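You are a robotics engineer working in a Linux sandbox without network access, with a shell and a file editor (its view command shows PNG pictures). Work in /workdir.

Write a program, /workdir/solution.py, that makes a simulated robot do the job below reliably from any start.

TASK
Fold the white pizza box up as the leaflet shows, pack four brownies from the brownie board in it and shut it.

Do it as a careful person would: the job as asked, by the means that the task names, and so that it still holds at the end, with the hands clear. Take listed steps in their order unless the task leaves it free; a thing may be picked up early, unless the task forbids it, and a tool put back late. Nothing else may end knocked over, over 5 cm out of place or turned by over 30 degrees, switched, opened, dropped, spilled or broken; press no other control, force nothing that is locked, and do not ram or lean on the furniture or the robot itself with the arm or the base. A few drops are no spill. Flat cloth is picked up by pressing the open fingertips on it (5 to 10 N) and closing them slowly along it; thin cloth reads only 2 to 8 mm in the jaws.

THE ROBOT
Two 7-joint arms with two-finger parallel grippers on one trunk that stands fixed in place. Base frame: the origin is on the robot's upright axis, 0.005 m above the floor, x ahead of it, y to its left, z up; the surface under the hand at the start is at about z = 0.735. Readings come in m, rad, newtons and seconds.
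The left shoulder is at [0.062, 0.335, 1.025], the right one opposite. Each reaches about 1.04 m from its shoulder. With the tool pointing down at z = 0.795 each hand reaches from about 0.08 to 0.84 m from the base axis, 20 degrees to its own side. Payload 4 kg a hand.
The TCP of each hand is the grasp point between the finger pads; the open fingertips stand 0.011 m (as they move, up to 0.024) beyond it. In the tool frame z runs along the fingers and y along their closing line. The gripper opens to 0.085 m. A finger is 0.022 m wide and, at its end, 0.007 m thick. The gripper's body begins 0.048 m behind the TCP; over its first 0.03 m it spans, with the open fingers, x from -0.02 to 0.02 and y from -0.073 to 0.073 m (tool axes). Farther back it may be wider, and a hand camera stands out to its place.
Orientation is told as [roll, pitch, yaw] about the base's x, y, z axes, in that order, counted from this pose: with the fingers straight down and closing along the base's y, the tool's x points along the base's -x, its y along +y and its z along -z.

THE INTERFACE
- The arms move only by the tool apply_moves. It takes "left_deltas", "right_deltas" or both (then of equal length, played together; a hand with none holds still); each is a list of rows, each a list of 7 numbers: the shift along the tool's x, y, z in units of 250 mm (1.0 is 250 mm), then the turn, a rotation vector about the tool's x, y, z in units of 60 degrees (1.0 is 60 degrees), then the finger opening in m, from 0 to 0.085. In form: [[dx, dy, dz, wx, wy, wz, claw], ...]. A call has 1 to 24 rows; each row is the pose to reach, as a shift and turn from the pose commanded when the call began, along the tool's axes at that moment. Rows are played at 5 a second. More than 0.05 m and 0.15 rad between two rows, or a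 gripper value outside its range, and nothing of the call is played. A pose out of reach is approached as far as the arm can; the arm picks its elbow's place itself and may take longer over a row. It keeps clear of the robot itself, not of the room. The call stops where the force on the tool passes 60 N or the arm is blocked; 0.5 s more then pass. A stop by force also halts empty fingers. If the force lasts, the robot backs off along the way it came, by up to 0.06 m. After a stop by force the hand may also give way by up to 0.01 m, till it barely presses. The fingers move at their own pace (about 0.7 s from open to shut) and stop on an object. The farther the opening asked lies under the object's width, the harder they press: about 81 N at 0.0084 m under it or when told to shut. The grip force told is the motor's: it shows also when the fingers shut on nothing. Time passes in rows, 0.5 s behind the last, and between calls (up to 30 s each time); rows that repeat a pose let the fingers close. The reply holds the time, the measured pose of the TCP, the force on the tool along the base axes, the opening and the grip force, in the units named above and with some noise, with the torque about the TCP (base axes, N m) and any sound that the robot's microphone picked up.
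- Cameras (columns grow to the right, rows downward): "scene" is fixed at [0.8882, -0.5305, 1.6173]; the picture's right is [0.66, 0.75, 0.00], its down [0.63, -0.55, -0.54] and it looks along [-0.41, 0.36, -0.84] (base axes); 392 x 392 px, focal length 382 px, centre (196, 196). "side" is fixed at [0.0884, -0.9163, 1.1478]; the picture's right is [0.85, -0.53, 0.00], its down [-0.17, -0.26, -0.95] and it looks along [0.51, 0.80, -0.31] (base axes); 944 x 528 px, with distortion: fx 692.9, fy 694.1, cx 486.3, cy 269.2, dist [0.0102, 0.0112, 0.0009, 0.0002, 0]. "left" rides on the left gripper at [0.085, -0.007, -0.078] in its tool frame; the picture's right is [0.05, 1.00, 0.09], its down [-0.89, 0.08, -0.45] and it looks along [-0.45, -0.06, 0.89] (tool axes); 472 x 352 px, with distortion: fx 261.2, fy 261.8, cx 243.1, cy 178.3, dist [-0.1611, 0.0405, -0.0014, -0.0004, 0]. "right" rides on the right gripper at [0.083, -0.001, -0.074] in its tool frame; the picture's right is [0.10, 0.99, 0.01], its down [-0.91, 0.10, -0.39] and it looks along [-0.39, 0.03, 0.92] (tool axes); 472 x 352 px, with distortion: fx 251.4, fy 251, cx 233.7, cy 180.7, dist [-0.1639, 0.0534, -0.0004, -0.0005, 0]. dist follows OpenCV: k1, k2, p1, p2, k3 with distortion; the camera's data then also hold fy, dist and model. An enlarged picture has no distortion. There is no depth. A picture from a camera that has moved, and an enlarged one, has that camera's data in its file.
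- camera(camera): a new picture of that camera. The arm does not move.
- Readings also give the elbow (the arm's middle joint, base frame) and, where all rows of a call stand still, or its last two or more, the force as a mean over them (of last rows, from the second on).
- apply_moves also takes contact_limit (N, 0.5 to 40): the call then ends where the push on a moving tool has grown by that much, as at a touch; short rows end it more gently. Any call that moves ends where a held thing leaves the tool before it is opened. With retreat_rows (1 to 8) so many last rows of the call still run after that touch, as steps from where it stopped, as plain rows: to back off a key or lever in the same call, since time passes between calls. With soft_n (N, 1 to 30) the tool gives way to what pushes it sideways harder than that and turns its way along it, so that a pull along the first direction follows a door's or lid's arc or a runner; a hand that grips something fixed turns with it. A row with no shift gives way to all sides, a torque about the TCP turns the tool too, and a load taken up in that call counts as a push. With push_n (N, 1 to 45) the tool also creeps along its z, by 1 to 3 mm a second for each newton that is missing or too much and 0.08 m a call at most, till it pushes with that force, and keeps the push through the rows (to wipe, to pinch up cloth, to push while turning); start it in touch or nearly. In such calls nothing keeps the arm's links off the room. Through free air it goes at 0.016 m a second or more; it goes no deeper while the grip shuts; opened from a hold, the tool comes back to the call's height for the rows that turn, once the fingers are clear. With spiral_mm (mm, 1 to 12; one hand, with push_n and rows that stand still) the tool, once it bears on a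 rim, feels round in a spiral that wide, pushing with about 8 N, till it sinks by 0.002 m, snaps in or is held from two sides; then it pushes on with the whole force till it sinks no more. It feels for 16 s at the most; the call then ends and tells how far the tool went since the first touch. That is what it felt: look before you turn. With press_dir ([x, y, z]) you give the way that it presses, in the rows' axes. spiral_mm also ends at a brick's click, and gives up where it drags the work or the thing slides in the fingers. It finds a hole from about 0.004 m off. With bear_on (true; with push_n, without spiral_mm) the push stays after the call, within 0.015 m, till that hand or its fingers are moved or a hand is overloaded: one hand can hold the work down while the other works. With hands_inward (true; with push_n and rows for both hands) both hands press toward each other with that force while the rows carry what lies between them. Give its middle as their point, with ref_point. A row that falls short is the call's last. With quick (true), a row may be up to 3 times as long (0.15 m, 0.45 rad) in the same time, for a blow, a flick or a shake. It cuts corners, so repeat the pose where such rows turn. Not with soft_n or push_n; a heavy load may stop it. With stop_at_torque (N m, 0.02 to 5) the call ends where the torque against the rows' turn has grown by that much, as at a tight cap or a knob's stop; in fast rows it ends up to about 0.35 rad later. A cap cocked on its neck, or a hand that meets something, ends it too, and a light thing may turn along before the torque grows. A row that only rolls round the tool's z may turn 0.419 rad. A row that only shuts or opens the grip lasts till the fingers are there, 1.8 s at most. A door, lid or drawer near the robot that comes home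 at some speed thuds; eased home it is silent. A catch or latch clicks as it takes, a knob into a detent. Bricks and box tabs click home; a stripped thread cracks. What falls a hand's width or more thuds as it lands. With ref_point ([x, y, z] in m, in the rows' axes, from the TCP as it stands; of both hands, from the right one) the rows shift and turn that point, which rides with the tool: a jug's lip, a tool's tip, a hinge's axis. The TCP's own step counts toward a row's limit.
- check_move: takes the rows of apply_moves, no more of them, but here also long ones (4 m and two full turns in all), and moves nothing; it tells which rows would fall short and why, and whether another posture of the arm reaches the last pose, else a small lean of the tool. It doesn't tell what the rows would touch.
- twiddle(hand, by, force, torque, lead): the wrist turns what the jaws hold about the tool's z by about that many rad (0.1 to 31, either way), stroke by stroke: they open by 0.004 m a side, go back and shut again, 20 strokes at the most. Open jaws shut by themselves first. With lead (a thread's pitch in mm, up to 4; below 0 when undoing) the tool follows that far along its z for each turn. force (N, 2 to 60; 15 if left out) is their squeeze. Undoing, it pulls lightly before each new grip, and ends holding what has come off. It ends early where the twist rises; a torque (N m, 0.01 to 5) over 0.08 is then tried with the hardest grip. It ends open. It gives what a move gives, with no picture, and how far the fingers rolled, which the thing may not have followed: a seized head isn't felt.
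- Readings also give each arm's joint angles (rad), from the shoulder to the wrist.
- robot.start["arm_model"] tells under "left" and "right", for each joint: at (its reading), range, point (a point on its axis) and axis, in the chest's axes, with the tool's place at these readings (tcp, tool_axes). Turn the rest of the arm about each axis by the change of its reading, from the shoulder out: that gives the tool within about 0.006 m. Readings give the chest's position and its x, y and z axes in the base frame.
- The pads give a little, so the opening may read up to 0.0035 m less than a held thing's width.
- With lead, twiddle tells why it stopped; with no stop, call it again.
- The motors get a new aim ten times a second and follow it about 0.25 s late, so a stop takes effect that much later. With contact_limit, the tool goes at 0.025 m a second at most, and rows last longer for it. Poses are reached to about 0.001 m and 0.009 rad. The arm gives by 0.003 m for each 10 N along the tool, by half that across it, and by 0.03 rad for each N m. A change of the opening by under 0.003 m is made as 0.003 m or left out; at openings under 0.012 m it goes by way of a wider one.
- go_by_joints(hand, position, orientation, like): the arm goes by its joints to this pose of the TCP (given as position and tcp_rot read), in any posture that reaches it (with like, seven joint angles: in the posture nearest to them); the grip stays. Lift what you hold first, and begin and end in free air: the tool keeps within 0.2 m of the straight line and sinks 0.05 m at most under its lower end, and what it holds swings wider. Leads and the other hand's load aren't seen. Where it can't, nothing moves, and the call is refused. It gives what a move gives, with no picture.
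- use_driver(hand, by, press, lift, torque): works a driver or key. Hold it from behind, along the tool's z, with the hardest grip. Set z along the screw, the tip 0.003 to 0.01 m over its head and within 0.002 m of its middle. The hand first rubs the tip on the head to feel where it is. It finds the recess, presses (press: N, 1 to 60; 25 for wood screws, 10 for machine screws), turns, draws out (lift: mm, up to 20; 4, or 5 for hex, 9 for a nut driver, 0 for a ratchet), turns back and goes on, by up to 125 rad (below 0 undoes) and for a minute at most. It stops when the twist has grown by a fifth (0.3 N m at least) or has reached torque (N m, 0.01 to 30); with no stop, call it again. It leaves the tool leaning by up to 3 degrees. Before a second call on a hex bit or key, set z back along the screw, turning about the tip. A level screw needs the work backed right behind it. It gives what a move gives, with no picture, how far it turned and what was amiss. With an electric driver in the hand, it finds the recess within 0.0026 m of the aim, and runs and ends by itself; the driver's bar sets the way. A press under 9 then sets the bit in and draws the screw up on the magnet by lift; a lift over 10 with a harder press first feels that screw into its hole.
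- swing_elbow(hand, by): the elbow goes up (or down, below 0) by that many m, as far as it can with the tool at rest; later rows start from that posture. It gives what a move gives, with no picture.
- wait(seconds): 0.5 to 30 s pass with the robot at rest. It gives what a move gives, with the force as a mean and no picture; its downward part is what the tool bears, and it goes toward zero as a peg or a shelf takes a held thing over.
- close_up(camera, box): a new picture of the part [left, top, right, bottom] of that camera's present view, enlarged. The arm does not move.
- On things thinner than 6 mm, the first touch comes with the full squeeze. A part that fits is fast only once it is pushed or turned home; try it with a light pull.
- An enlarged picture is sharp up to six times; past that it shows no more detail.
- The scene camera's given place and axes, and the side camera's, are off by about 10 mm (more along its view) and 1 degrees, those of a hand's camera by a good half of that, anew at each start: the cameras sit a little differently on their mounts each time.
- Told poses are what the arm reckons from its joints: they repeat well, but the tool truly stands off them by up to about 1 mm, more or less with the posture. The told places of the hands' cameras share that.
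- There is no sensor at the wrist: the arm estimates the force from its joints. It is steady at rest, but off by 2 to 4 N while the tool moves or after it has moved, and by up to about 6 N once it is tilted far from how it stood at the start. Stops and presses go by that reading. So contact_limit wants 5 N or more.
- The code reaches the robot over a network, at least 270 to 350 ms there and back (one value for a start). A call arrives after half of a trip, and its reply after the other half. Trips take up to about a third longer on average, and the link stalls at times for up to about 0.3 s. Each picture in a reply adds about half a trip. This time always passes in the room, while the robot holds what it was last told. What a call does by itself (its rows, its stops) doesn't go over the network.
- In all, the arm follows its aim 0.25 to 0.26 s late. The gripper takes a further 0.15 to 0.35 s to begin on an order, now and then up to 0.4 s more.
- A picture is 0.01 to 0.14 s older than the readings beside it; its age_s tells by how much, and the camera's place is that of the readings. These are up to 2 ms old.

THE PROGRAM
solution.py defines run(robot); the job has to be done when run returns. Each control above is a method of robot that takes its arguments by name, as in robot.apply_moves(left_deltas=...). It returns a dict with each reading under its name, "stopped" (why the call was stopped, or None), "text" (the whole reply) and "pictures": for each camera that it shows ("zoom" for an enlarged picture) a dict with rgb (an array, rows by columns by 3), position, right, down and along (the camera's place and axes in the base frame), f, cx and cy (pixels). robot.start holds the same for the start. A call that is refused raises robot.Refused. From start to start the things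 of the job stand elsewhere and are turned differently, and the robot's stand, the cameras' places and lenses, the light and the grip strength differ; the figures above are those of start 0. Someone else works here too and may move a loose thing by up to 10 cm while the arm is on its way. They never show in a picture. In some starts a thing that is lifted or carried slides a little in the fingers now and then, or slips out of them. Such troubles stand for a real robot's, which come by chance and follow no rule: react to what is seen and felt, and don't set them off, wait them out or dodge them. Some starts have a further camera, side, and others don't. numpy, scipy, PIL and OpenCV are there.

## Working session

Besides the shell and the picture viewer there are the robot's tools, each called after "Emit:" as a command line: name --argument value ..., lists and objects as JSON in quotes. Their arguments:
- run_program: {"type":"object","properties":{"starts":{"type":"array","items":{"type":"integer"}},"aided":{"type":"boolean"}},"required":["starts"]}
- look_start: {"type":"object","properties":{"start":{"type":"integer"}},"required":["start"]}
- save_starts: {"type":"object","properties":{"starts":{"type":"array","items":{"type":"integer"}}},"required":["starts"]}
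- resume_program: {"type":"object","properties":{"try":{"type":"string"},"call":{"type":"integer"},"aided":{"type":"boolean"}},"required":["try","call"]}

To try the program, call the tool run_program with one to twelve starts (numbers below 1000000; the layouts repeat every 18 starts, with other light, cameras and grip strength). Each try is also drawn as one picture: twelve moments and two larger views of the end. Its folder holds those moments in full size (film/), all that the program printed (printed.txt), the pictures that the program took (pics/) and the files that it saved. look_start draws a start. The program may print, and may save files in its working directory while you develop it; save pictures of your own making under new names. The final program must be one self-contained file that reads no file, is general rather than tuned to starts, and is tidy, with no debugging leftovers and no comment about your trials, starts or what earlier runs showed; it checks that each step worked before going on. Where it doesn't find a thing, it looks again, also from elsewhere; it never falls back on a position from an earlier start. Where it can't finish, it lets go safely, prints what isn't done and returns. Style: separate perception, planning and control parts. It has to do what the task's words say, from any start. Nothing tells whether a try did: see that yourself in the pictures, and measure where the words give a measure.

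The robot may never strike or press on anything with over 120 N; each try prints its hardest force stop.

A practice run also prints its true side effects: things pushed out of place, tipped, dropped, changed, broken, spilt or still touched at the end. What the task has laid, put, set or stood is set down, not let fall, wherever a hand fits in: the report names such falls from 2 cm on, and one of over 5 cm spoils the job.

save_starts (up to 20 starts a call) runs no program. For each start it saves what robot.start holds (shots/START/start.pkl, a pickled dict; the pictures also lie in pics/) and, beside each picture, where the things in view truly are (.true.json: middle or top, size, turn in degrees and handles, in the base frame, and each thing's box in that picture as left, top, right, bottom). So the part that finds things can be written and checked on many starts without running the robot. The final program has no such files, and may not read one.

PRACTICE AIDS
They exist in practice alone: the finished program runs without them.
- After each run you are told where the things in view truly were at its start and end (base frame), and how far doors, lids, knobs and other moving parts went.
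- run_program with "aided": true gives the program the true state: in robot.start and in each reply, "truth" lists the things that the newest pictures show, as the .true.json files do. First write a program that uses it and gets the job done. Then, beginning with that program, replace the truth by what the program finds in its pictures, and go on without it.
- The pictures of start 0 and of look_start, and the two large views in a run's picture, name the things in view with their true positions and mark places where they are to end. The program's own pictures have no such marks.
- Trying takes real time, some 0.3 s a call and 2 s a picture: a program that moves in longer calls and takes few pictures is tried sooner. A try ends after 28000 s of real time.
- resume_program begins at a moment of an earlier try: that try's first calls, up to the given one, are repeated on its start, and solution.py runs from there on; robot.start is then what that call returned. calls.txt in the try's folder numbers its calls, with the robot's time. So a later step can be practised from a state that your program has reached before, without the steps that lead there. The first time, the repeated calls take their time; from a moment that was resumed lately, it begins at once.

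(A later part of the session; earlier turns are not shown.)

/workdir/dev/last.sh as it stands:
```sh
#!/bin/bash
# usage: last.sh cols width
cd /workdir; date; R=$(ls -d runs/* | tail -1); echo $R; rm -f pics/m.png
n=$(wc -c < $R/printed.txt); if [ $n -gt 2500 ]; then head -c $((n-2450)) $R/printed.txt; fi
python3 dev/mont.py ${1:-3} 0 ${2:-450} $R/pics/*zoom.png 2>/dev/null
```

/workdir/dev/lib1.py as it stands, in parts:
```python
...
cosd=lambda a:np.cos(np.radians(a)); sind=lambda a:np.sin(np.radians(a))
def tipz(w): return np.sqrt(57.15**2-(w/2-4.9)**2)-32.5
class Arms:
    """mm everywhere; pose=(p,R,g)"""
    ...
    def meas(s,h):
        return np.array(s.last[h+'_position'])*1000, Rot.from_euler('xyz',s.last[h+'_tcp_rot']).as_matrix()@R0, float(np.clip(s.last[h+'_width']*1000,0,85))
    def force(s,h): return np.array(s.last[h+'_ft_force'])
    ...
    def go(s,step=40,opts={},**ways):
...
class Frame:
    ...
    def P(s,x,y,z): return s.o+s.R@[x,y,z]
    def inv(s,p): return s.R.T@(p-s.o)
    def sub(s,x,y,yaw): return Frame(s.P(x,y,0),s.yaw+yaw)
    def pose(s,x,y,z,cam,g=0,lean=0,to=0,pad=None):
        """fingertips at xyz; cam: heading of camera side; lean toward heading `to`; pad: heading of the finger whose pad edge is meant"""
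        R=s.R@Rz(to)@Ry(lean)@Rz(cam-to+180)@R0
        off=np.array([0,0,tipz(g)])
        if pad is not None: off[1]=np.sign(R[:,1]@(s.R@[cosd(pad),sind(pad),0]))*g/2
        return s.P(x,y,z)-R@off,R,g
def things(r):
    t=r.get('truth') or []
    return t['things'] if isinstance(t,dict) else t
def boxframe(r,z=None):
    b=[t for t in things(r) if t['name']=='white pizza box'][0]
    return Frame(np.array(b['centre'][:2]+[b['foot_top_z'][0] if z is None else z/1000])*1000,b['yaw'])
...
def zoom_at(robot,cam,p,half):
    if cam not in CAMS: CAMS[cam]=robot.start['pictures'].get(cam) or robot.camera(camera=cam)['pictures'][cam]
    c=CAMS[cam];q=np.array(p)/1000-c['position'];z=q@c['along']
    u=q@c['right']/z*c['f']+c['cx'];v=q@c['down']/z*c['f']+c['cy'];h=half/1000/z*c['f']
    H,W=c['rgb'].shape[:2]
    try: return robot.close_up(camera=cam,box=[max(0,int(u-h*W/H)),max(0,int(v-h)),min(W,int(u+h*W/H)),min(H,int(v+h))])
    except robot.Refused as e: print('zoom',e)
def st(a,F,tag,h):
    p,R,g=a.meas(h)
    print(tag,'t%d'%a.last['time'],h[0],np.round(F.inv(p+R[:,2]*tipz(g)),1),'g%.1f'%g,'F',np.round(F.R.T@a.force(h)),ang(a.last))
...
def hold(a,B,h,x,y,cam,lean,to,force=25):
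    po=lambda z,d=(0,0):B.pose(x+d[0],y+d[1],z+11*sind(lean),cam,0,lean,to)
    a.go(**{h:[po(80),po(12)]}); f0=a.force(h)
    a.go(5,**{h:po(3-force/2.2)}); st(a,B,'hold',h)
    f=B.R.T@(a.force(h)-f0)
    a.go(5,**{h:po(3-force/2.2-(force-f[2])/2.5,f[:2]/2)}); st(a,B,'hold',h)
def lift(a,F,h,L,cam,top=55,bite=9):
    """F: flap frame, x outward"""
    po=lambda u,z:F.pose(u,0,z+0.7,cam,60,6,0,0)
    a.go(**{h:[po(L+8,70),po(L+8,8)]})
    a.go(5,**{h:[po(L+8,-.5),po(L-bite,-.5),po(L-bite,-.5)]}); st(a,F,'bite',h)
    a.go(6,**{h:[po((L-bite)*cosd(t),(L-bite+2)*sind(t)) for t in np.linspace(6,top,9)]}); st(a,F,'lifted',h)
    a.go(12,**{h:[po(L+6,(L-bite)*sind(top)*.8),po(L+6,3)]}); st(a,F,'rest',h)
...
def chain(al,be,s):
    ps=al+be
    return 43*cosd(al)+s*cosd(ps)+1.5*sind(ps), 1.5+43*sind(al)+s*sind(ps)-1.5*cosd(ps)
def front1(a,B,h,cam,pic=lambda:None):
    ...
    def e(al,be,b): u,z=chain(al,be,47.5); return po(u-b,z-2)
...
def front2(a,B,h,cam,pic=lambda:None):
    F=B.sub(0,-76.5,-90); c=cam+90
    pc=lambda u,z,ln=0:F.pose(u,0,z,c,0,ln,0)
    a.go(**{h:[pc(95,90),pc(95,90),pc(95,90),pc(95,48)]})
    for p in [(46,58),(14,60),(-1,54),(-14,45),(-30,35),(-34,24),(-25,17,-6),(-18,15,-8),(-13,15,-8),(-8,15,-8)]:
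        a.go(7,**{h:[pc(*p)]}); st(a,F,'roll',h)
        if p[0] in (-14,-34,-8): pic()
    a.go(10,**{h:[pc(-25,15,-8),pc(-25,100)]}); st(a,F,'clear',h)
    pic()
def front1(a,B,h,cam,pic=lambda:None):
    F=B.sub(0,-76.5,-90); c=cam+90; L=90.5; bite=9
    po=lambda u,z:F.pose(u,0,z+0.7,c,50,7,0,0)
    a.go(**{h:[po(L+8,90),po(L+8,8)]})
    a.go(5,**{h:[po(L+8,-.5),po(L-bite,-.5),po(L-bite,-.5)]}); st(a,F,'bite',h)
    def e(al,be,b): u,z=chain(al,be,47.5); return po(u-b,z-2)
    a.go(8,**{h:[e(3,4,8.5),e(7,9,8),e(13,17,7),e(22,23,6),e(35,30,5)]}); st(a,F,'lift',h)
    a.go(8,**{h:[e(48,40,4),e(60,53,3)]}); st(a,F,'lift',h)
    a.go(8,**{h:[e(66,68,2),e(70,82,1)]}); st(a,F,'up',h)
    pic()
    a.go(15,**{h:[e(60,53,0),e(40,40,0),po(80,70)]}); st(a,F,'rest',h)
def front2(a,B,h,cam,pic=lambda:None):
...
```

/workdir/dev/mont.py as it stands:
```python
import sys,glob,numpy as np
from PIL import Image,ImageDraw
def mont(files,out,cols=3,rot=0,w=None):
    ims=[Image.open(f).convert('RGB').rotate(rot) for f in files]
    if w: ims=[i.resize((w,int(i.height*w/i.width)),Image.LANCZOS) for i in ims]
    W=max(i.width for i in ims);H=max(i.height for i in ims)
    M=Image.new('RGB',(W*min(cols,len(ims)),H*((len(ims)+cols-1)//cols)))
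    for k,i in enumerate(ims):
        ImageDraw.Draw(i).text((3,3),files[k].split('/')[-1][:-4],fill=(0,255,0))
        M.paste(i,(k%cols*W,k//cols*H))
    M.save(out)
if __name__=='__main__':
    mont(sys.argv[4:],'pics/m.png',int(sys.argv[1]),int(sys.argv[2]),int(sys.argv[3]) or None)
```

View /workdir/pics/m.png

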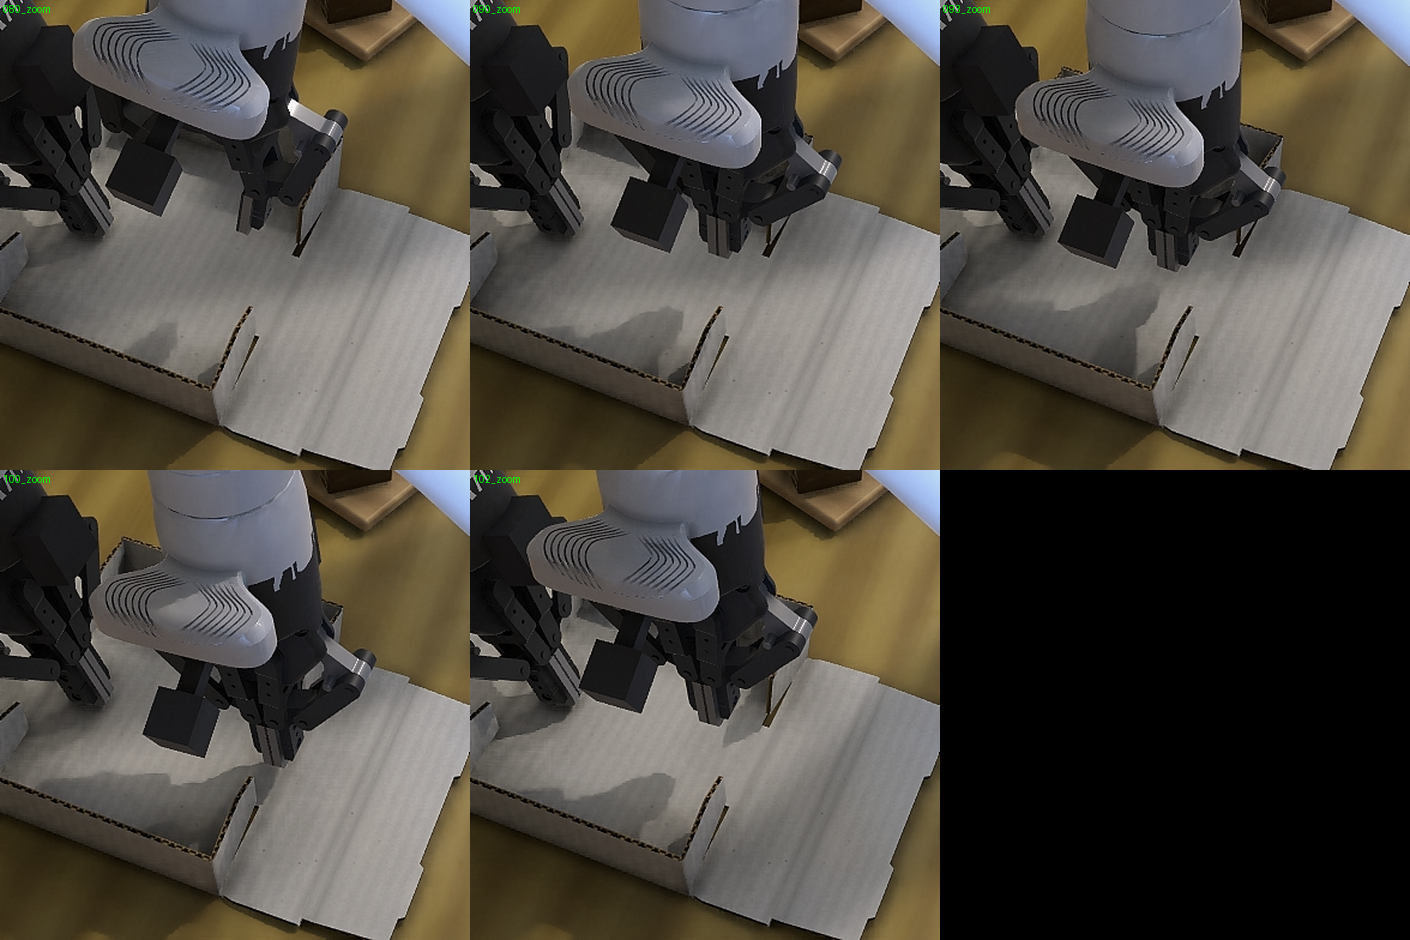

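```bash
cd /workdir && grep -n -B1 -A1 " 14[5-9]\.\| 15[0-2]\." runs/020_start2/calls.txt; cat dev/lib1.py > solution.py; cat >> solution.py <<'E'
def angs(r): return [t['now'] for n in ('front wall','wall top','inner wall') for t in things(r) if t['name'].endswith(n)]
def run(robot):
    a=Arms(robot); B=boxframe(robot.start); h='right'
    F=B.sub(0,-76.5,-90); c=270; L=90.5
    for bite,step,lean,z0 in [(9,7,7,-.5),(9,1.5,7,-.5),(6,1.5,7,-.5),(6,7,7,-.5),(9,7,2,-.5),(9,1.5,2,-.5),(9,7,12,-.5),(13,1.5,7,-.5),(4,1.5,7,-.5),(9,7,7,-3),(9,1.5,7,-3)]:
        g=85 if lean<5 else 50
        if lean<5: lean=3
        po=lambda u,z:F.pose(u,0,z+0.7,c,g,lean,0,0)
        a.go(**{h:[po(L+8,16)]*3+[po(L+8,8)]})
        a.go(5,**{h:[po(L+8,z0),po(L-bite,z0),po(L-bite,z0)]}); p,R,w=a.meas(h)
        print((bite,step,lean,z0),np.round(F.inv(p+R[:,2]*tipz(w))+[w/2*cosd(lean),0,-w/2*sind(lean)],1),np.round(F.R.T@a.force(h)),angs(a.last),end=' ')
        a.go(step,**{h:po(L-bite-1,14)}); print(np.round(F.R.T@a.force(h)),angs(a.last))
        if (F.R.T@a.force(h))[0]>3: a.go(5,**{h:[po(L-bite,0),po(L+8,0)]})
        a.go(8,**{h:[po(L+8,12),po(L-25,12),po(L-25,1),po(L-25,12)]})
E
```

```text
50-50 144.1 s apply_moves
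51:51 145.9 s apply_moves
52:52 147.0 s apply_moves
53:53 149.7 s apply_moves
54:54 152.1 s apply_moves
55-55 155.3 s apply_moves
```

Emit:
resume_program --try "020_start2" --call 52 --aided true

```text
start 2: the program ran to its end; ended at 268 s after 52 calls; force stops 0; side effects: treat box is still touched; picture: runs/021_start2/film.png
truly, at the start (base frame, m): white pizza box middle [0.477, 0.198, 0.736], turned -92.0 degrees; brownie middle [0.445, -0.04, 0.761], turned -142.0 degrees; white pizza box inside top [0.479, 0.198, 0.737], turned -92.0 degrees; brownie middle [0.418, -0.147, 0.761], turned 60.0 degrees; brownie middle [0.503, -0.207, 0.761], turned -26.0 degrees; brownie middle [0.539, -0.077, 0.761], turned -102.0 degrees; brownie board middle [0.472, -0.126, 0.741], turned 67.0 degrees; white pizza box back wall middle [0.575, 0.194, 0.736], turned to -0.0 degrees (shut 90.0, open 0.0); white pizza box right side middle [0.473, 0.09, 0.736], turned to 0.0 degrees (shut 90.0, open 0.0); white pizza box right back ear middle [0.57, 0.086, 0.736], turned to 0.0 degrees (shut 90.0, open 0.0); box leaflet middle [0.759, -0.16, 0.867], turned -87.0 degrees; white pizza box front wall middle [0.379, 0.202, 0.736], turned to -0.0 degrees (shut 90.0, open 0.0); white pizza box left side middle [0.481, 0.306, 0.736], turned to 0.0 degrees (shut 90.0, open 0.0); white pizza box left back ear middle [0.579, 0.302, 0.736], turned to 0.0 degrees (shut 90.0, open 0.0); white pizza box lid middle [0.668, 0.191, 0.736], turned to 0.0 degrees (shut 90.0, open 0.0); white pizza box right front ear middle [0.372, 0.094, 0.736], turned to -0.0 degrees (shut 90.0, open 0.0)
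truly, at the end (base frame, m): white pizza box middle [0.479, 0.198, 0.736], turned -92.0 degrees; brownie middle [0.445, -0.04, 0.761], turned -142.0 degrees; white pizza box inside top [0.481, 0.198, 0.737], turned -92.0 degrees; brownie middle [0.418, -0.147, 0.761], turned 60.0 degrees; brownie middle [0.503, -0.207, 0.761], turned -26.0 degrees; brownie middle [0.539, -0.077, 0.761], turned -102.0 degrees; white pizza box wall top middle [0.356, 0.203, 0.736], turned to 0.0 degrees (shut 90.0, open 0.0); white pizza box front wall middle [0.381, 0.202, 0.736], turned to 0.0 degrees (shut 90.0, open 0.0); white pizza box inner wall middle [0.332, 0.204, 0.736], turned to 0.2 degrees (shut 90.0, open 0.0); white pizza box back wall middle [0.578, 0.194, 0.736], turned to 0.0 degrees (shut 90.0, open 0.0); white pizza box left back ear middle [0.554, 0.26, 0.76], turned to 92.5 degrees (shut 90.0, open 0.0); white pizza box right back ear middle [0.549, 0.13, 0.761], turned to 92.6 degrees (shut 90.0, open 0.0); white pizza box right front ear middle [0.405, 0.138, 0.761], turned to 92.7 degrees (shut 90.0, open 0.0); white pizza box left front ear middle [0.41, 0.263, 0.761], turned to 92.9 degrees (shut 90.0, open 0.0); white pizza box left side middle [0.483, 0.287, 0.758], turned to 83.0 degrees (shut 90.0, open 0.0); white pizza box right side middle [0.476, 0.109, 0.757], turned to 82.0 degrees (shut 90.0, open 0.0)
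truly, parts that move: white pizza box back wall turns from 90 (shut) to 0 (open) degrees: -0 at the start, -0 to -0 on the way, 0 at the end; white pizza box right side turns from 90 (shut) to 0 (open) degrees: 0 at the start, 0 to 139.4 on the way, 82 at the end; white pizza box right back ear turns from 90 (shut) to 0 (open) degrees: 0 at the start, -10.4 to 172 on the way, 92.6 at the end; white pizza box front wall turns from 90 (shut) to 0 (open) degrees: -0 at the start, -0 to 6 on the way, 0 at the end; white pizza box left side turns from 90 (shut) to 0 (open) degrees: 0 at the start, 0 to 141.3 on the way, 83 at the end; white pizza box left back ear turns from 90 (shut) to 0 (open) degrees: 0 at the start, -14.6 to 171.8 on the way, 92.5 at the end; white pizza box lid turns from 90 (shut) to 0 (open) degrees: 0 at the start, 0 to 0 on the way, -0 at the end; white pizza box right front ear turns from 90 (shut) to 0 (open) degrees: -0 at the start, -10.5 to 171.6 on the way, 92.7 at the end
(9, 7, 7, -0.5) [90.3 -0.8  0.3] [11.  3.  4.] [-0.0, -0.0, -0.0] [ 8.  3. -2.] [3.9, 4.5, 4.2]
(9, 1.5, 7, -0.5) [89.6 -1.   0.7] [10.  1.  3.] [0.0, -0.0, 0.0] [ 7. -0. -2.] [4.5, 4.1, 3.7]
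(6, 1.5, 7, -0.5) [89.1 -0.3  1. ] [ 6.  2. -0.] [0.0, -0.0, 0.0] [ 5.  1. -3.] [5.1, 3.4, 2.9]
(6, 7, 7, -0.5) [85.8 -1.1  3.4] [3. 0. 1.] [-0.0, -0.0, 0.0] [-0.  0. -3.] [0.0, -0.0, 0.0]
(9, 7, 3, -0.5) [88.8 -0.7  0.6] [10.  3.  0.] [0.0, -0.0, 0.0] [ 7.  2. -1.] [4.7, 4.4, 4.0]
(9, 1.5, 3, -0.5) [82.7 -1.9  3.4] [3. 1. 3.] [-0.0, -0.0, 0.0] [-1.  1. -3.] [0.0, -0.0, 0.0]
(9, 7, 12, -0.5) [88.4 -0.4  1.2] [9. 1. 1.] [-0.0, -0.0, 0.0] [ 8.  1. -2.] [4.4, 4.5, 4.1]
(13, 1.5, 7, -0.5) [88.  -0.1  0.7] [12.  2.  2.] [0.0, -0.0, -0.0] [10.  1. -2.] [3.5, 5.9, 5.5]
(4, 1.5, 7, -0.5) [87.8  0.2  1.1] [ 3.  1. -0.] [0.0, -0.0, 0.0] [ 2.  1. -3.] [6.0, 3.4, 2.8]
(9, 7, 7, -3) [87.9 -0.6  0.7] [9. 1. 4.] [0.0, -0.1, 0.1] [ 8. -0. -2.] [5.1, 4.1, 3.6]
(9, 1.5, 7, -3) [88.  -1.2  0.7] [9. 2. 4.] [-0.0, 0.0, 0.2] [ 5.  0. -3.] [5.1, 4.2, 3.7]
```

```bash
cd /workdir && python3 - <<'E'
s=open('dev/lib1.py').read()
s=s.replace("[po(L+8,-.5),po(L-bite,-.5),po(L-bite,-.5)]","[po(L+8,-3),po(L-bite,-3),po(L-bite,-3)]")
s=s.replace("    a.go(8,**{h:[e(3,4,8.5),e(7,9,8),e(13","    a.go(2,**{h:[e(3,4,8.5)]});a.go(8,**{h:[e(7,9,8),e(13")
s=s.replace("[pc(-25,15,-8),pc(-25,100)]","[pc(-22,15,0),pc(-22,55),pc(20,100)]")
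open('dev/lib1.py','w').write(s)
E
cat dev/lib1.py > solution.py; cat >> solution.py <<'E'
def run(robot):
    a=Arms(robot); B=boxframe(robot.start)
    pic=lambda:zoom_at(robot,'scene',B.P(0,-50,40),130)
    front1(a,B,'right',180,pic)
    front2(a,B,'right',180,pic)
E
```

```text
(no output)
```

Emit:
resume_program --try "020_start2" --call 52 --aided true

```text
start 2: the program ran to its end; ended at 191 s after 27 calls; force stops 0; side effects: treat box is still touched; picture: runs/022_start2/film.png
truly, at the start (base frame, m): white pizza box middle [0.477, 0.198, 0.736], turned -92.0 degrees; brownie middle [0.445, -0.04, 0.761], turned -142.0 degrees; white pizza box inside top [0.479, 0.198, 0.737], turned -92.0 degrees; brownie middle [0.418, -0.147, 0.761], turned 60.0 degrees; brownie middle [0.503, -0.207, 0.761], turned -26.0 degrees; brownie middle [0.539, -0.077, 0.761], turned -102.0 degrees; brownie board middle [0.472, -0.126, 0.741], turned 67.0 degrees; white pizza box back wall middle [0.575, 0.194, 0.736], turned to -0.0 degrees (shut 90.0, open 0.0); white pizza box right side middle [0.473, 0.09, 0.736], turned to 0.0 degrees (shut 90.0, open 0.0); white pizza box right back ear middle [0.57, 0.086, 0.736], turned to 0.0 degrees (shut 90.0, open 0.0); box leaflet middle [0.759, -0.16, 0.867], turned -87.0 degrees; white pizza box front wall middle [0.379, 0.202, 0.736], turned to -0.0 degrees (shut 90.0, open 0.0); white pizza box left side middle [0.481, 0.306, 0.736], turned to 0.0 degrees (shut 90.0, open 0.0); white pizza box left back ear middle [0.579, 0.302, 0.736], turned to 0.0 degrees (shut 90.0, open 0.0); white pizza box lid middle [0.668, 0.191, 0.736], turned to 0.0 degrees (shut 90.0, open 0.0); white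 pizza box right front ear middle [0.372, 0.094, 0.736], turned to -0.0 degrees (shut 90.0, open 0.0)
truly, at the end (base frame, m): white pizza box middle [0.477, 0.198, 0.736], turned -92.0 degrees; brownie middle [0.445, -0.04, 0.761], turned -142.0 degrees; white pizza box inside top [0.479, 0.198, 0.737], turned -92.0 degrees; brownie middle [0.418, -0.147, 0.761], turned 60.0 degrees; brownie middle [0.503, -0.207, 0.761], turned -26.0 degrees; brownie middle [0.539, -0.077, 0.761], turned -102.0 degrees; white pizza box back wall middle [0.575, 0.194, 0.736], turned to 0.0 degrees (shut 90.0, open 0.0); white pizza box left back ear middle [0.552, 0.26, 0.76], turned to 92.5 degrees (shut 90.0, open 0.0); white pizza box right back ear middle [0.547, 0.13, 0.761], turned to 92.6 degrees (shut 90.0, open 0.0); white pizza box left side middle [0.48, 0.287, 0.758], turned to 83.1 degrees (shut 90.0, open 0.0); white pizza box right side middle [0.474, 0.108, 0.757], turned to 82.0 degrees (shut 90.0, open 0.0); white pizza box left front ear middle [0.408, 0.262, 0.761], turned to 92.9 degrees (shut 90.0, open 0.0); white pizza box right front ear middle [0.403, 0.138, 0.761], turned to 92.7 degrees (shut 90.0, open 0.0); white pizza box front wall middle [0.379, 0.201, 0.736], turned to 0.6 degrees (shut 90.0, open 0.0); white pizza box wall top middle [0.354, 0.202, 0.736], turned to -0.4 degrees (shut 90.0, open 0.0); white pizza box inner wall middle [0.33, 0.203, 0.736], turned to -0.3 degrees (shut 90.0, open 0.0)
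truly, parts that move: white pizza box back wall turns from 90 (shut) to 0 (open) degrees: -0 at the start, -0 to -0 on the way, 0 at the end; white pizza box right side turns from 90 (shut) to 0 (open) degrees: 0 at the start, 0 to 82 on the way, 82 at the end; white pizza box right back ear turns from 90 (shut) to 0 (open) degrees: 0 at the start, 0 to 92.6 on the way, 92.6 at the end; white pizza box front wall turns from 90 (shut) to 0 (open) degrees: -0 at the start, -0 to 1.6 on the way, 0.6 at the end; white pizza box left side turns from 90 (shut) to 0 (open) degrees: 0 at the start, 0 to 83.1 on the way, 83.1 at the end; white pizza box left back ear turns from 90 (shut) to 0 (open) degrees: 0 at the start, 0 to 92.6 on the way, 92.5 at the end; white pizza box lid turns from 90 (shut) to 0 (open) degrees: 0 at the start, 0 to 0 on the way, -0 at the end; white pizza box right front ear turns from 90 (shut) to 0 (open) degrees: -0 at the start, -0 to 92.7 on the way, 92.7 at the end
bite t151 r [65.1 -1.5  3.6] g50.8 F [10.  2.  6.]  box 477 198 y-92 t0 LBE=92 LFE=92 LS=83 RBE=92 RFE=92 RS=82
lift t156 r [26.8 -0.2 70.8] g50.4 F [ 1.  0. -2.]  box 477 198 y-92 t0
lift t159 r [-23.   -0.1  86.7] g50.4 F [ 1. -0. -3.]  box 477 198 y-92 t0
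up t162 r [-52.5  -0.4  67.6] g50.4 F [ 1.  0. -0.]  box 477 198 y-92 t0
rest t166 r [54.6  0.2 74.2] g50.4 F [-1. -0. -1.]  box 477 198 y-92 t0
roll t170 r [48.8 -0.7 61.8] g0.0 F [ 1.  1. -1.]  box 477 198 y-92 t0
roll t172 r [26.1 -0.5 70.6] g0.0 F [ 0.  1. -1.]  box 477 198 y-92 t0
roll t174 r [ 1.4 -0.2 67.6] g0.0 F [ 0. -0. -1.]  box 477 198 y-92 t0
roll t175 r [-13.1  -0.   57.7] g0.0 F [ 1. -1. -0.]  box 477 198 y-92 t0
roll t176 r [-20.3   0.   45.3] g0.0 F [0. 0. 0.]  box 477 198 y-92 t0
roll t178 r [-27.9  -0.1  35.6] g0.0 F [ 2. -0.  1.]  box 477 198 y-92 t0
roll t179 r [-33.3   0.1  24.8] g0.0 F [ 1. -0.  0.]  box 477 198 y-92 t0
roll t181 r [-25.   -0.4  17.7] g0.0 F [-0. -0. -0.]  box 477 198 y-92 t0
roll t182 r [-18.7  -0.6  16.5] g0.0 F [-1. -1.  0.]  box 477 198 y-92 t0
roll t183 r [-13.3  -0.4  16.4] g0.0 F [-1. -0. -1.]  box 477 198 y-92 t0
roll t184 r [-8.6 -0.2 16. ] g0.0 F [-1.  0. -0.]  box 477 198 y-92 t0
roll t185 r [-4.2 -0.1 16.7] g0.0 F [-2.  1. -1.]  box 477 198 y-92 t0
clear t190 r [ 19.8  -0.3 101.2] g0.0 F [-1. -0. -2.]  box 477 198 y-92 t0
```

```bash
cd /workdir && dev/last.sh 3 470
```

```text
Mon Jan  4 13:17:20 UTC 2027
runs/022_start2
```

View /workdir/pics/m.png

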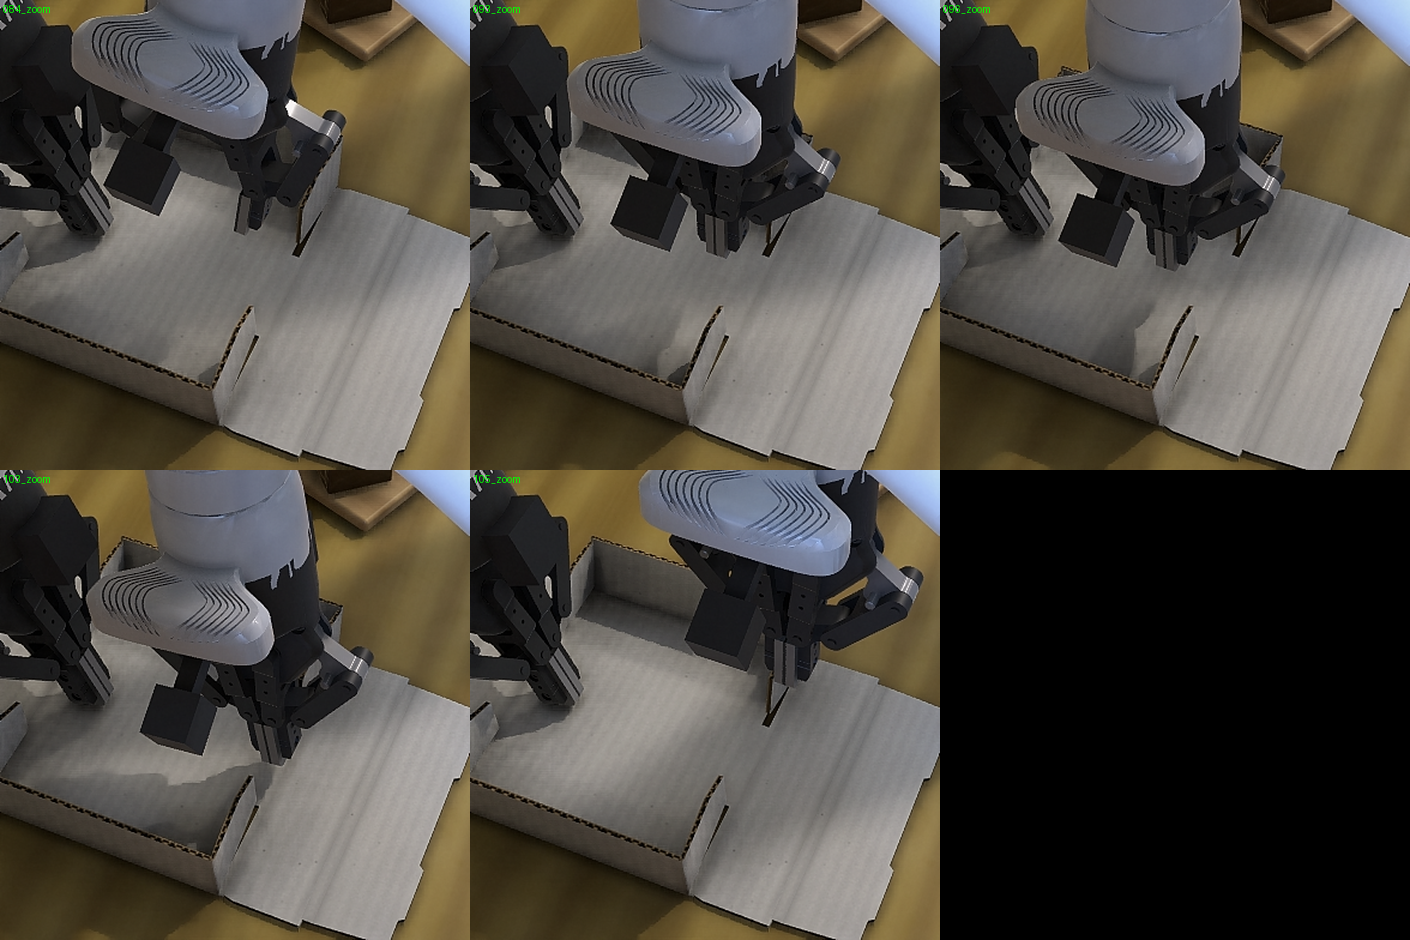

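```bash
cd /workdir && cat dev/lib1.py > solution.py; cat >> solution.py <<'E'
def angs(r): return [t['now'] for n in ('front wall','wall top','inner wall') for t in things(r) if t['name'].endswith(n)]
def run(robot):
    a=Arms(robot); h='right'
    for name,bite,lean,yaw,off in [('base',9,7,0,0),('yaw',9,7,10,0),('b5',5,7,0,0),('l3',9,3,0,0),('l15',9,15,0,0),('tab',9,7,0,47)]:
      print(name,end=' ')
      for k in range(6):
        B=boxframe(a.last); F=B.sub(off,-76.5,-90); c=270+yaw; L=90.5+(3 if off else 0)+11*sind(yaw)
        g=85 if lean<5 else 50
        po=lambda u,z:F.pose(u,0,z+0.7,c,g,lean,yaw,yaw)
        def tip():
            p,R,w=a.meas(h); return np.round(F.inv(p+R[:,2]*tipz(w))+[w/2*cosd(lean)*cosd(yaw)-L,0,-w/2*sind(lean)],1)[::2]
        if k==0: a.go(**{h:[po(L+8,16)]*4})
        a.go(5,**{h:[po(L+5,6),po(L+5,-3),po(L-bite,-3),po(L-bite,-3)]}); t=tip()
        a.go(3,**{h:po(L-bite-1,14)}); an=angs(a.last); print(t,'OK' if an[1]>2 else 'FAIL',end=' ')
        if an[1]>2: a.go(8,**{h:[po(L-bite,0),po(L,1),po(L+5,6)]})
        else: a.go(12,**{h:[po(L-15,12),po(L-15,1),po(L-15,8),po(L+5,8)]})
      print()
E
```

```text
(no output)
```

Emit:
resume_program --try "020_start2" --call 52 --aided true

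```text
start 2: the program ran to its end; ended at 380 s after 114 calls; force stops 0; side effects: treat box is still touched; picture: runs/023_start2/film.png
truly, at the start (base frame, m): white pizza box middle [0.477, 0.198, 0.736], turned -92.0 degrees; brownie middle [0.445, -0.04, 0.761], turned -142.0 degrees; white pizza box inside top [0.479, 0.198, 0.737], turned -92.0 degrees; brownie middle [0.418, -0.147, 0.761], turned 60.0 degrees; brownie middle [0.503, -0.207, 0.761], turned -26.0 degrees; brownie middle [0.539, -0.077, 0.761], turned -102.0 degrees; brownie board middle [0.472, -0.126, 0.741], turned 67.0 degrees; white pizza box back wall middle [0.575, 0.194, 0.736], turned to -0.0 degrees (shut 90.0, open 0.0); white pizza box right side middle [0.473, 0.09, 0.736], turned to 0.0 degrees (shut 90.0, open 0.0); white pizza box right back ear middle [0.57, 0.086, 0.736], turned to 0.0 degrees (shut 90.0, open 0.0); box leaflet middle [0.759, -0.16, 0.867], turned -87.0 degrees; white pizza box front wall middle [0.379, 0.202, 0.736], turned to -0.0 degrees (shut 90.0, open 0.0); white pizza box left side middle [0.481, 0.306, 0.736], turned to 0.0 degrees (shut 90.0, open 0.0); white pizza box left back ear middle [0.579, 0.302, 0.736], turned to 0.0 degrees (shut 90.0, open 0.0); white pizza box lid middle [0.668, 0.191, 0.736], turned to 0.0 degrees (shut 90.0, open 0.0); white pizza box right front ear middle [0.372, 0.094, 0.736], turned to -0.0 degrees (shut 90.0, open 0.0)
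truly, at the end (base frame, m): white pizza box middle [0.48, 0.197, 0.736], turned -91.0 degrees; brownie middle [0.445, -0.04, 0.761], turned -142.0 degrees; white pizza box inside top [0.482, 0.197, 0.737], turned -91.0 degrees; brownie middle [0.418, -0.147, 0.761], turned 60.0 degrees; brownie middle [0.503, -0.207, 0.761], turned -26.0 degrees; brownie middle [0.539, -0.077, 0.761], turned -102.0 degrees; white pizza box back wall middle [0.579, 0.195, 0.736], turned to 0.0 degrees (shut 90.0, open 0.0); white pizza box inner wall middle [0.333, 0.201, 0.738], turned to 1.4 degrees (shut 90.0, open 0.0); white pizza box wall top middle [0.357, 0.2, 0.737], turned to 1.3 degrees (shut 90.0, open 0.0); white pizza box left back ear middle [0.554, 0.26, 0.76], turned to 92.5 degrees (shut 90.0, open 0.0); white pizza box right back ear middle [0.551, 0.13, 0.761], turned to 92.5 degrees (shut 90.0, open 0.0); white pizza box front wall middle [0.382, 0.199, 0.736], turned to 1.0 degrees (shut 90.0, open 0.0); white pizza box right front ear middle [0.407, 0.136, 0.761], turned to 92.6 degrees (shut 90.0, open 0.0); white pizza box left side middle [0.483, 0.286, 0.758], turned to 83.0 degrees (shut 90.0, open 0.0); white pizza box right side middle [0.478, 0.108, 0.757], turned to 81.9 degrees (shut 90.0, open 0.0); white pizza box left front ear middle [0.41, 0.261, 0.761], turned to 92.8 degrees (shut 90.0, open 0.0)
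truly, parts that move: white pizza box back wall turns from 90 (shut) to 0 (open) degrees: -0 at the start, -0 to -0 on the way, 0 at the end; white pizza box right side turns from 90 (shut) to 0 (open) degrees: 0 at the start, 0 to 82 on the way, 81.9 at the end; white pizza box right back ear turns from 90 (shut) to 0 (open) degrees: 0 at the start, 0 to 92.6 on the way, 92.5 at the end; white pizza box front wall turns from 90 (shut) to 0 (open) degrees: -0 at the start, -0 to 7.7 on the way, 1 at the end; white pizza box left side turns from 90 (shut) to 0 (open) degrees: 0 at the start, 0 to 83.1 on the way, 83 at the end; white pizza box left back ear turns from 90 (shut) to 0 (open) degrees: 0 at the start, 0 to 92.6 on the way, 92.5 at the end; white pizza box lid turns from 90 (shut) to 0 (open) degrees: 0 at the start, 0 to 0 on the way, -0 at the end; white pizza box right front ear turns from 90 (shut) to 0 (open) degrees: -0 at the start, -0 to 92.7 on the way, 92.6 at the end
base [-0.4  0.5] OK [-0.8  0.5] OK [-0.4  0.6] OK [-0.9  0.6] OK [-0.4  0.7] OK [-0.9  0.5] OK 
yaw [-1.   0.8] OK [-1.1  0.8] OK [-1.2  0.5] OK [-1.1  0.6] OK [-0.6  0.5] OK [-0.5  0.6] OK 
b5 [-0.4  0.6] OK [-0.1  0.8] OK [0.1 0.6] OK [-0.2  0.8] OK [-1.   0.5] OK [-1.   0.6] OK 
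l3 [-1.   0.1] OK [-0.5  0.2] OK [-0.5  0.2] OK [-1.   0.2] OK [-0.9  0.4] OK [-0.9  0.2] OK 
l15 [-1.3  1.2] OK [-1.2  1.4] OK [-1.1  1.5] OK [-1.2  1.3] OK [-1.2  1.1] OK [-1.1  1.4] OK 
tab [-1.1  0.6] OK [-1.5  0.6] OK [-1.2  0.6] OK [-1.4  0.6] OK [-0.8  0.6] OK [-0.9  0.5] OK
```

```bash
cd /workdir && python3 - <<'E'
s=open('dev/lib1.py').read()
s=s.replace("    a.go(2,**{h:[e(3,4,8.5)]});a.go(8,**{h:[e(7,9,8),e(13","    a.go(4,**{h:[po(L-bite-1,15),po(L-bite,5),po(L+3,4),po(L+3,-1),po(L-bite,-1)]}); st(a,F,'rebite',h);a.go(8,**{h:[e(3,4,8.5),e(7,9,8),e(13")
open('dev/lib1.py','w').write(s)
E
cat dev/lib1.py > solution.py; cat >> solution.py <<'E'
def run(robot):
    a=Arms(robot); B=boxframe(robot.start)
    pic=lambda:zoom_at(robot,'scene',B.P(0,-50,40),130)
    front1(a,B,'right',180,pic)
    front2(a,B,'right',180,pic)
E
```

```text
(no output)
```

Emit:
resume_program --try "020_start2" --call 52 --aided true

```text
start 2: the program ran to its end; ended at 192 s after 27 calls; force stops 1, the hardest at 64 N; side effects: treat box is still touched; picture: runs/024_start2/film.png
truly, at the start (base frame, m): white pizza box middle [0.477, 0.198, 0.736], turned -92.0 degrees; brownie middle [0.445, -0.04, 0.761], turned -142.0 degrees; white pizza box inside top [0.479, 0.198, 0.737], turned -92.0 degrees; brownie middle [0.418, -0.147, 0.761], turned 60.0 degrees; brownie middle [0.503, -0.207, 0.761], turned -26.0 degrees; brownie middle [0.539, -0.077, 0.761], turned -102.0 degrees; brownie board middle [0.472, -0.126, 0.741], turned 67.0 degrees; white pizza box back wall middle [0.575, 0.194, 0.736], turned to -0.0 degrees (shut 90.0, open 0.0); white pizza box right side middle [0.473, 0.09, 0.736], turned to 0.0 degrees (shut 90.0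, open 0.0); white pizza box right back ear middle [0.57, 0.086, 0.736], turned to 0.0 degrees (shut 90.0, open 0.0); box leaflet middle [0.759, -0.16, 0.867], turned -87.0 degrees; white pizza box front wall middle [0.379, 0.202, 0.736], turned to -0.0 degrees (shut 90.0, open 0.0); white pizza box left side middle [0.481, 0.306, 0.736], turned to 0.0 degrees (shut 90.0, open 0.0); white pizza box left back ear middle [0.579, 0.302, 0.736], turned to 0.0 degrees (shut 90.0, open 0.0); white pizza box lid middle [0.668, 0.191, 0.736], turned to 0.0 degrees (shut 90.0, open 0.0); white pizza box right front ear middle [0.372, 0.094, 0.736], turned to -0.0 degrees (shut 90.0, open 0.0)
truly, at the end (base frame, m): white pizza box middle [0.479, 0.198, 0.736], turned -92.0 degrees; brownie middle [0.445, -0.04, 0.761], turned -142.0 degrees; white pizza box inside top [0.48, 0.198, 0.737], turned -92.0 degrees; brownie middle [0.418, -0.147, 0.761], turned 60.0 degrees; brownie middle [0.503, -0.207, 0.761], turned -26.0 degrees; brownie middle [0.539, -0.077, 0.761], turned -102.0 degrees; white pizza box back wall middle [0.577, 0.194, 0.736], turned to 0.1 degrees (shut 90.0, open 0.0); white pizza box inner wall middle [0.383, 0.202, 0.798], turned to 1.4 degrees (shut 90.0, open 0.0); white pizza box left back ear middle [0.553, 0.26, 0.76], turned to 92.5 degrees (shut 90.0, open 0.0); white pizza box right back ear middle [0.548, 0.13, 0.761], turned to 92.6 degrees (shut 90.0, open 0.0); white pizza box wall top middle [0.377, 0.202, 0.774], turned to 48.3 degrees (shut 90.0, open 0.0); white pizza box front wall middle [0.389, 0.201, 0.753], turned to 53.6 degrees (shut 90.0, open 0.0); white pizza box left side middle [0.482, 0.287, 0.758], turned to 83.1 degrees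 (shut 90.0, open 0.0); white pizza box right side middle [0.475, 0.108, 0.757], turned to 82.0 degrees (shut 90.0, open 0.0); white pizza box left front ear middle [0.409, 0.263, 0.761], turned to 92.9 degrees (shut 90.0, open 0.0); white pizza box right front ear middle [0.404, 0.138, 0.761], turned to 92.7 degrees (shut 90.0, open 0.0)
truly, parts that move: white pizza box back wall turns from 90 (shut) to 0 (open) degrees: -0 at the start, -0 to 0.1 on the way, 0.1 at the end; white pizza box right side turns from 90 (shut) to 0 (open) degrees: 0 at the start, 0 to 91.8 on the way, 82 at the end; white pizza box right back ear turns from 90 (shut) to 0 (open) degrees: 0 at the start, 0 to 92.6 on the way, 92.6 at the end; white pizza box front wall turns from 90 (shut) to 0 (open) degrees: -0 at the start, -0 to 94.1 on the way, 53.6 at the end; white pizza box left side turns from 90 (shut) to 0 (open) degrees: 0 at the start, 0 to 91.8 on the way, 83.1 at the end; white pizza box left back ear turns from 90 (shut) to 0 (open) degrees: 0 at the start, 0 to 92.6 on the way, 92.5 at the end; white pizza box lid turns from 90 (shut) to 0 (open) degrees: 0 at the start, 0 to 0 on the way, -0 at the end; white pizza box right front ear turns from 90 (shut) to 0 (open) degrees: -0 at the start, -0 to 122.3 on the way, 92.7 at the end
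8 y-92 t0 FW=92 IW=12 LFE=110 RFE=107 WT=34
rest t168 r [54.6  0.2 74.9] g50.4 F [-2.  1. -1.]  box 478 198 y-92 t0 FW=48 IW=1 LFE=92 RFE=92 WT=15
roll t171 r [49.2 -0.5 62.1] g0.0 F [ 1.  1. -2.]  box 478 198 y-92 t0 FW=57
roll t173 r [26.1 -0.4 70.8] g0.0 F [ 3. -0. -0.]  box 478 198 y-92 t0 FW=72
roll t175 r [ 2.4  0.5 68.2] g0.0 F [ 3. -1.  1.]  box 478 198 y-92 t0 FW=88 WT=19
roll t176 r [-12.4  -0.4  59.7] g0.0 F [5. 3. 5.]  box 478 198 y-92 t0 FW=93 IW=9 LFE=116 RFE=112 WT=35
roll t177 r [-19.3  -0.5  49.8] g0.0 F [4. 1. 8.]  box 478 198 y-92 t0 LFE=122 LS=81 RFE=119 WT=66
roll t179 r [-21.4  -2.   49.5] g0.0 F [14.  8. 20.]  box 478 198 y-92 t0
roll t180 r [-22.5  -3.   48.9] g0.0 F [22. 15. 36.]  box 478 198 y-92 t0 RFE=121 WT=68
roll t182 r [-22.6  -3.2  48.5] g0.0 F [14. 13. 43.]  box 478 198 y-92 t0 WT=71
NOTE 183.7  ['hardest press of base, trunk or arm so far: 32 N\nstops so far: 1, the hardest at 64 N\nstopped in row 1 (right hand): the force on the tool passed its limit at 64 N (the readings are from after the stop) (forearm on the other arm); the commanded pose is now the measured one'] []
OFF right 34.54725326123607 1.1830979031102373 ['time: 183.7', "right joints allow a turn about the tool's z of: [4.014, -0.524]", 'the right forearm leant on something, up to 29 N', 'hardest press of base, trunk or arm so far: 32 N', 'stops so far: 1, the hardest at 64 N', 'stopped in row 1 (right hand): the force on the tool passed its limit at 64 N (the readings are from after the stop) (forearm on the other arm); the commanded pose is now the measured one']
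roll t183 r [-22.5  -2.8  49.1] g0.0 F [2. 1. 5.]  box 479 198 y-92 t0 LFE=119 LS=83 RFE=119 WT=72
NOTE 185.8  ['hardest press of base, trunk or arm so far: 32 N\nstops so far: 1, the hardest at 64 N'] []
roll t185 r [-22.7  -3.1  48.1] g0.0 F [ 0. 11. 44.]  box 479 198 y-92 t0 RS=83
NOTE 186.8  ['hardest press of base, trunk or arm so far: 32 N\nstops so far: 1, the hardest at 64 N'] []
roll t186 r [-22.4  -3.1  47.7] g0.0 F [-5. 10. 42.]  box 479 198 y-92 t0 LS=84 WT=75
NOTE 187.9  ['hardest press of base, trunk or arm so far: 32 N\nstops so far: 1, the hardest at 64 N'] []
roll t187 r [-20.   -3.3  44.3] g0.0 F [-11.   8.  38.]  box 479 198 y-92 t0 FW=88 IW=7 LS=91 RS=91 WT=90
NOTE 191.8  ['hardest press of base, trunk or arm so far: 32 N\nstops so far: 1, the hardest at 64 N'] []
clear t191 r [19.5 -0.9 98.8] g0.0 F [ 0.  0. -2.]  box 479 198 y-92 t0 FW=53 IW=1 LFE=92 LS=83 RFE=92 RS=82 WT=48
```

```bash
cd /workdir && dev/last.sh 3 470
```

```text
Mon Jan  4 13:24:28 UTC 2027
runs/024_start2
bite t152 r [65.1 -0.9  3.5] g50.8 F [11.  4.  5.]  box 477 198 y-92 t0 LBE=92 LFE=92 LS=83 RBE=92 RFE=92 RS=82
rebite t156 r [64.5  0.1  3.8] g50.8 F [11.  2.  1.]  box 477 198 y-92 t0
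lift t159 r [29.4 -0.  71.9] g50.4 F [5. 1. 0.]  box 478 198 y-92 t0 FW=40 IW=11 WT=12
lift t162 r [-23.1   0.2  85.6] g50.4 F [ 4.  1. -0.]  box 478 198 y-92 t0 FW=82 IW=6 WT=7
up t164 r [-53.1  -0.2  71.6] g50.4 F [2. 2. 6.]  box 478 198 y-92 t0 FW=92 IW=12 LFE=110 RFE=107 WT=34
rest t
```

View /workdir/pics/m.png

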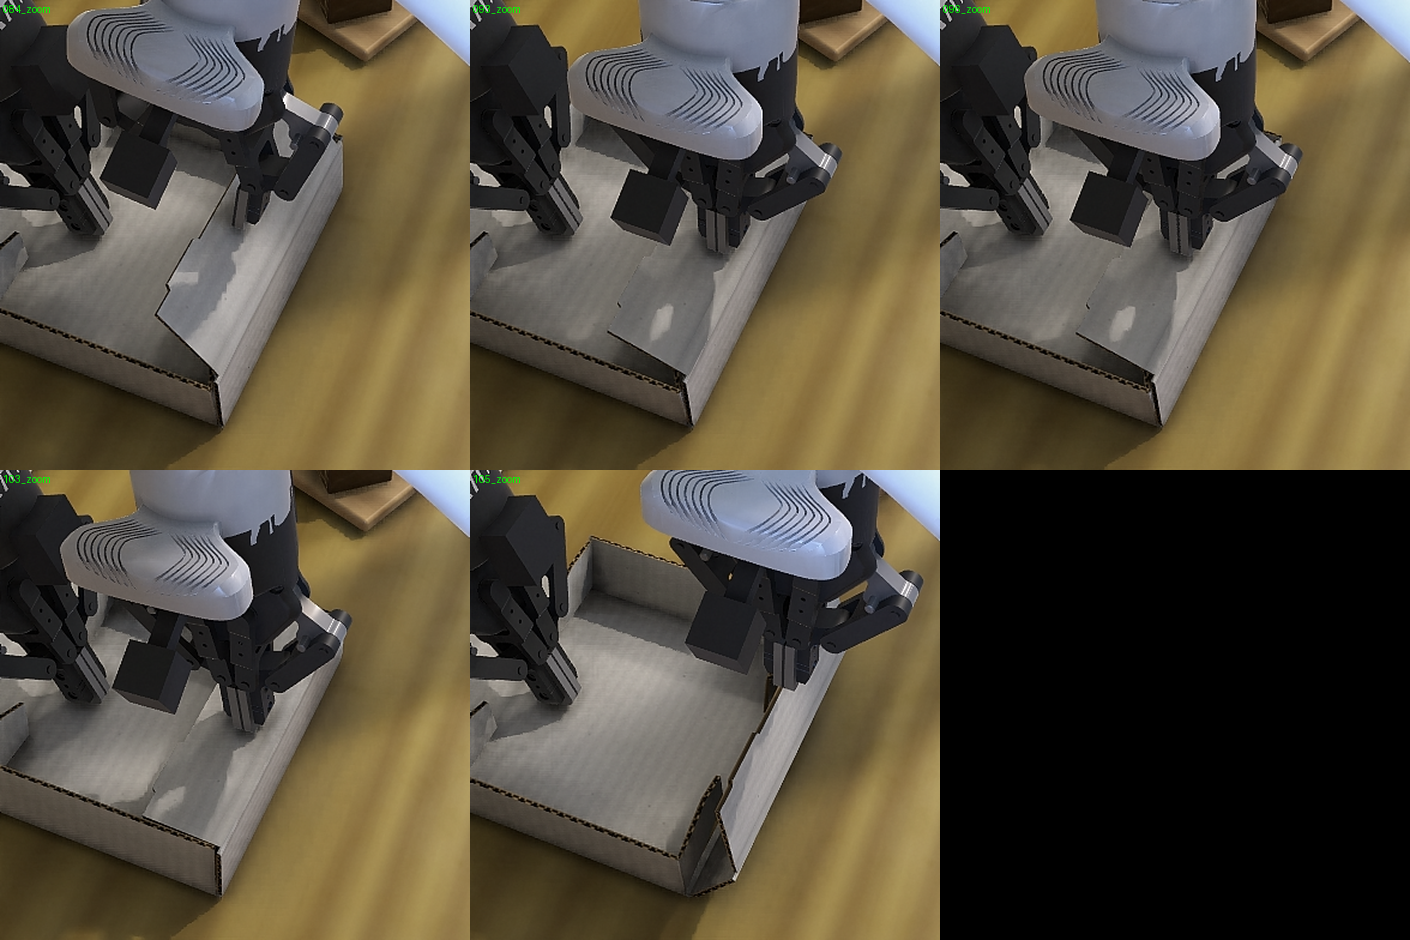

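```bash
cd /workdir && cat >> dev/lib1.py <<'E'
def front1(a,B,h,cam,pic=lambda:None):
    F=B.sub(0,-76.5,-90); c=cam+90; L=90.5; bite=10
    po=lambda u,z:F.pose(u,0,z+0.7,c,50,7,0,0)
    a.go(**{h:[po(L+8,90),po(L+8,8)]})
    a.go(5,**{h:[po(L+8,-3),po(L-bite,-3),po(L-bite,-3)]}); st(a,F,'bite',h)
    a.go(4,**{h:[po(L-bite-1,15),po(L-bite,5),po(L+3,4),po(L+3,-1),po(L-bite,-1)]}); st(a,F,'rebite',h)
    def e(al,be,b): u,z=chain(al,be,47.5); return po(u-b,z-2)
    a.go(8,**{h:[e(3,4,10),e(7,9,10),e(11,19,9),e(15,32,8)]}); st(a,F,'lift',h)
    a.go(8,**{h:[e(22,45,6),e(30,58,4)]}); st(a,F,'lift',h)
    for al,be in [(39,70),(47,83),(55,95),(62,103),(68,110),(74,116),(80,122)]:
        u,z=chain(al,be,44)
        a.go(8,**{h:[po(u-2*sind(al+be),z+2*cosd(al+be))]}); st(a,F,'up',h)
        if al in (55,68,80): pic()
E
cat dev/lib1.py > solution.py; cat >> solution.py <<'E'
def run(robot):
    a=Arms(robot); B=boxframe(robot.start)
    pic=lambda:zoom_at(robot,'scene',B.P(-30,-70,40),80)
    a.go(left=B.pose(0,45,100,90,0,25,90))
    hold(a,B,'left',-35,30,135,25,135,30)
    front1(a,B,'right',180,pic)
E
```

```text
(no output)
```

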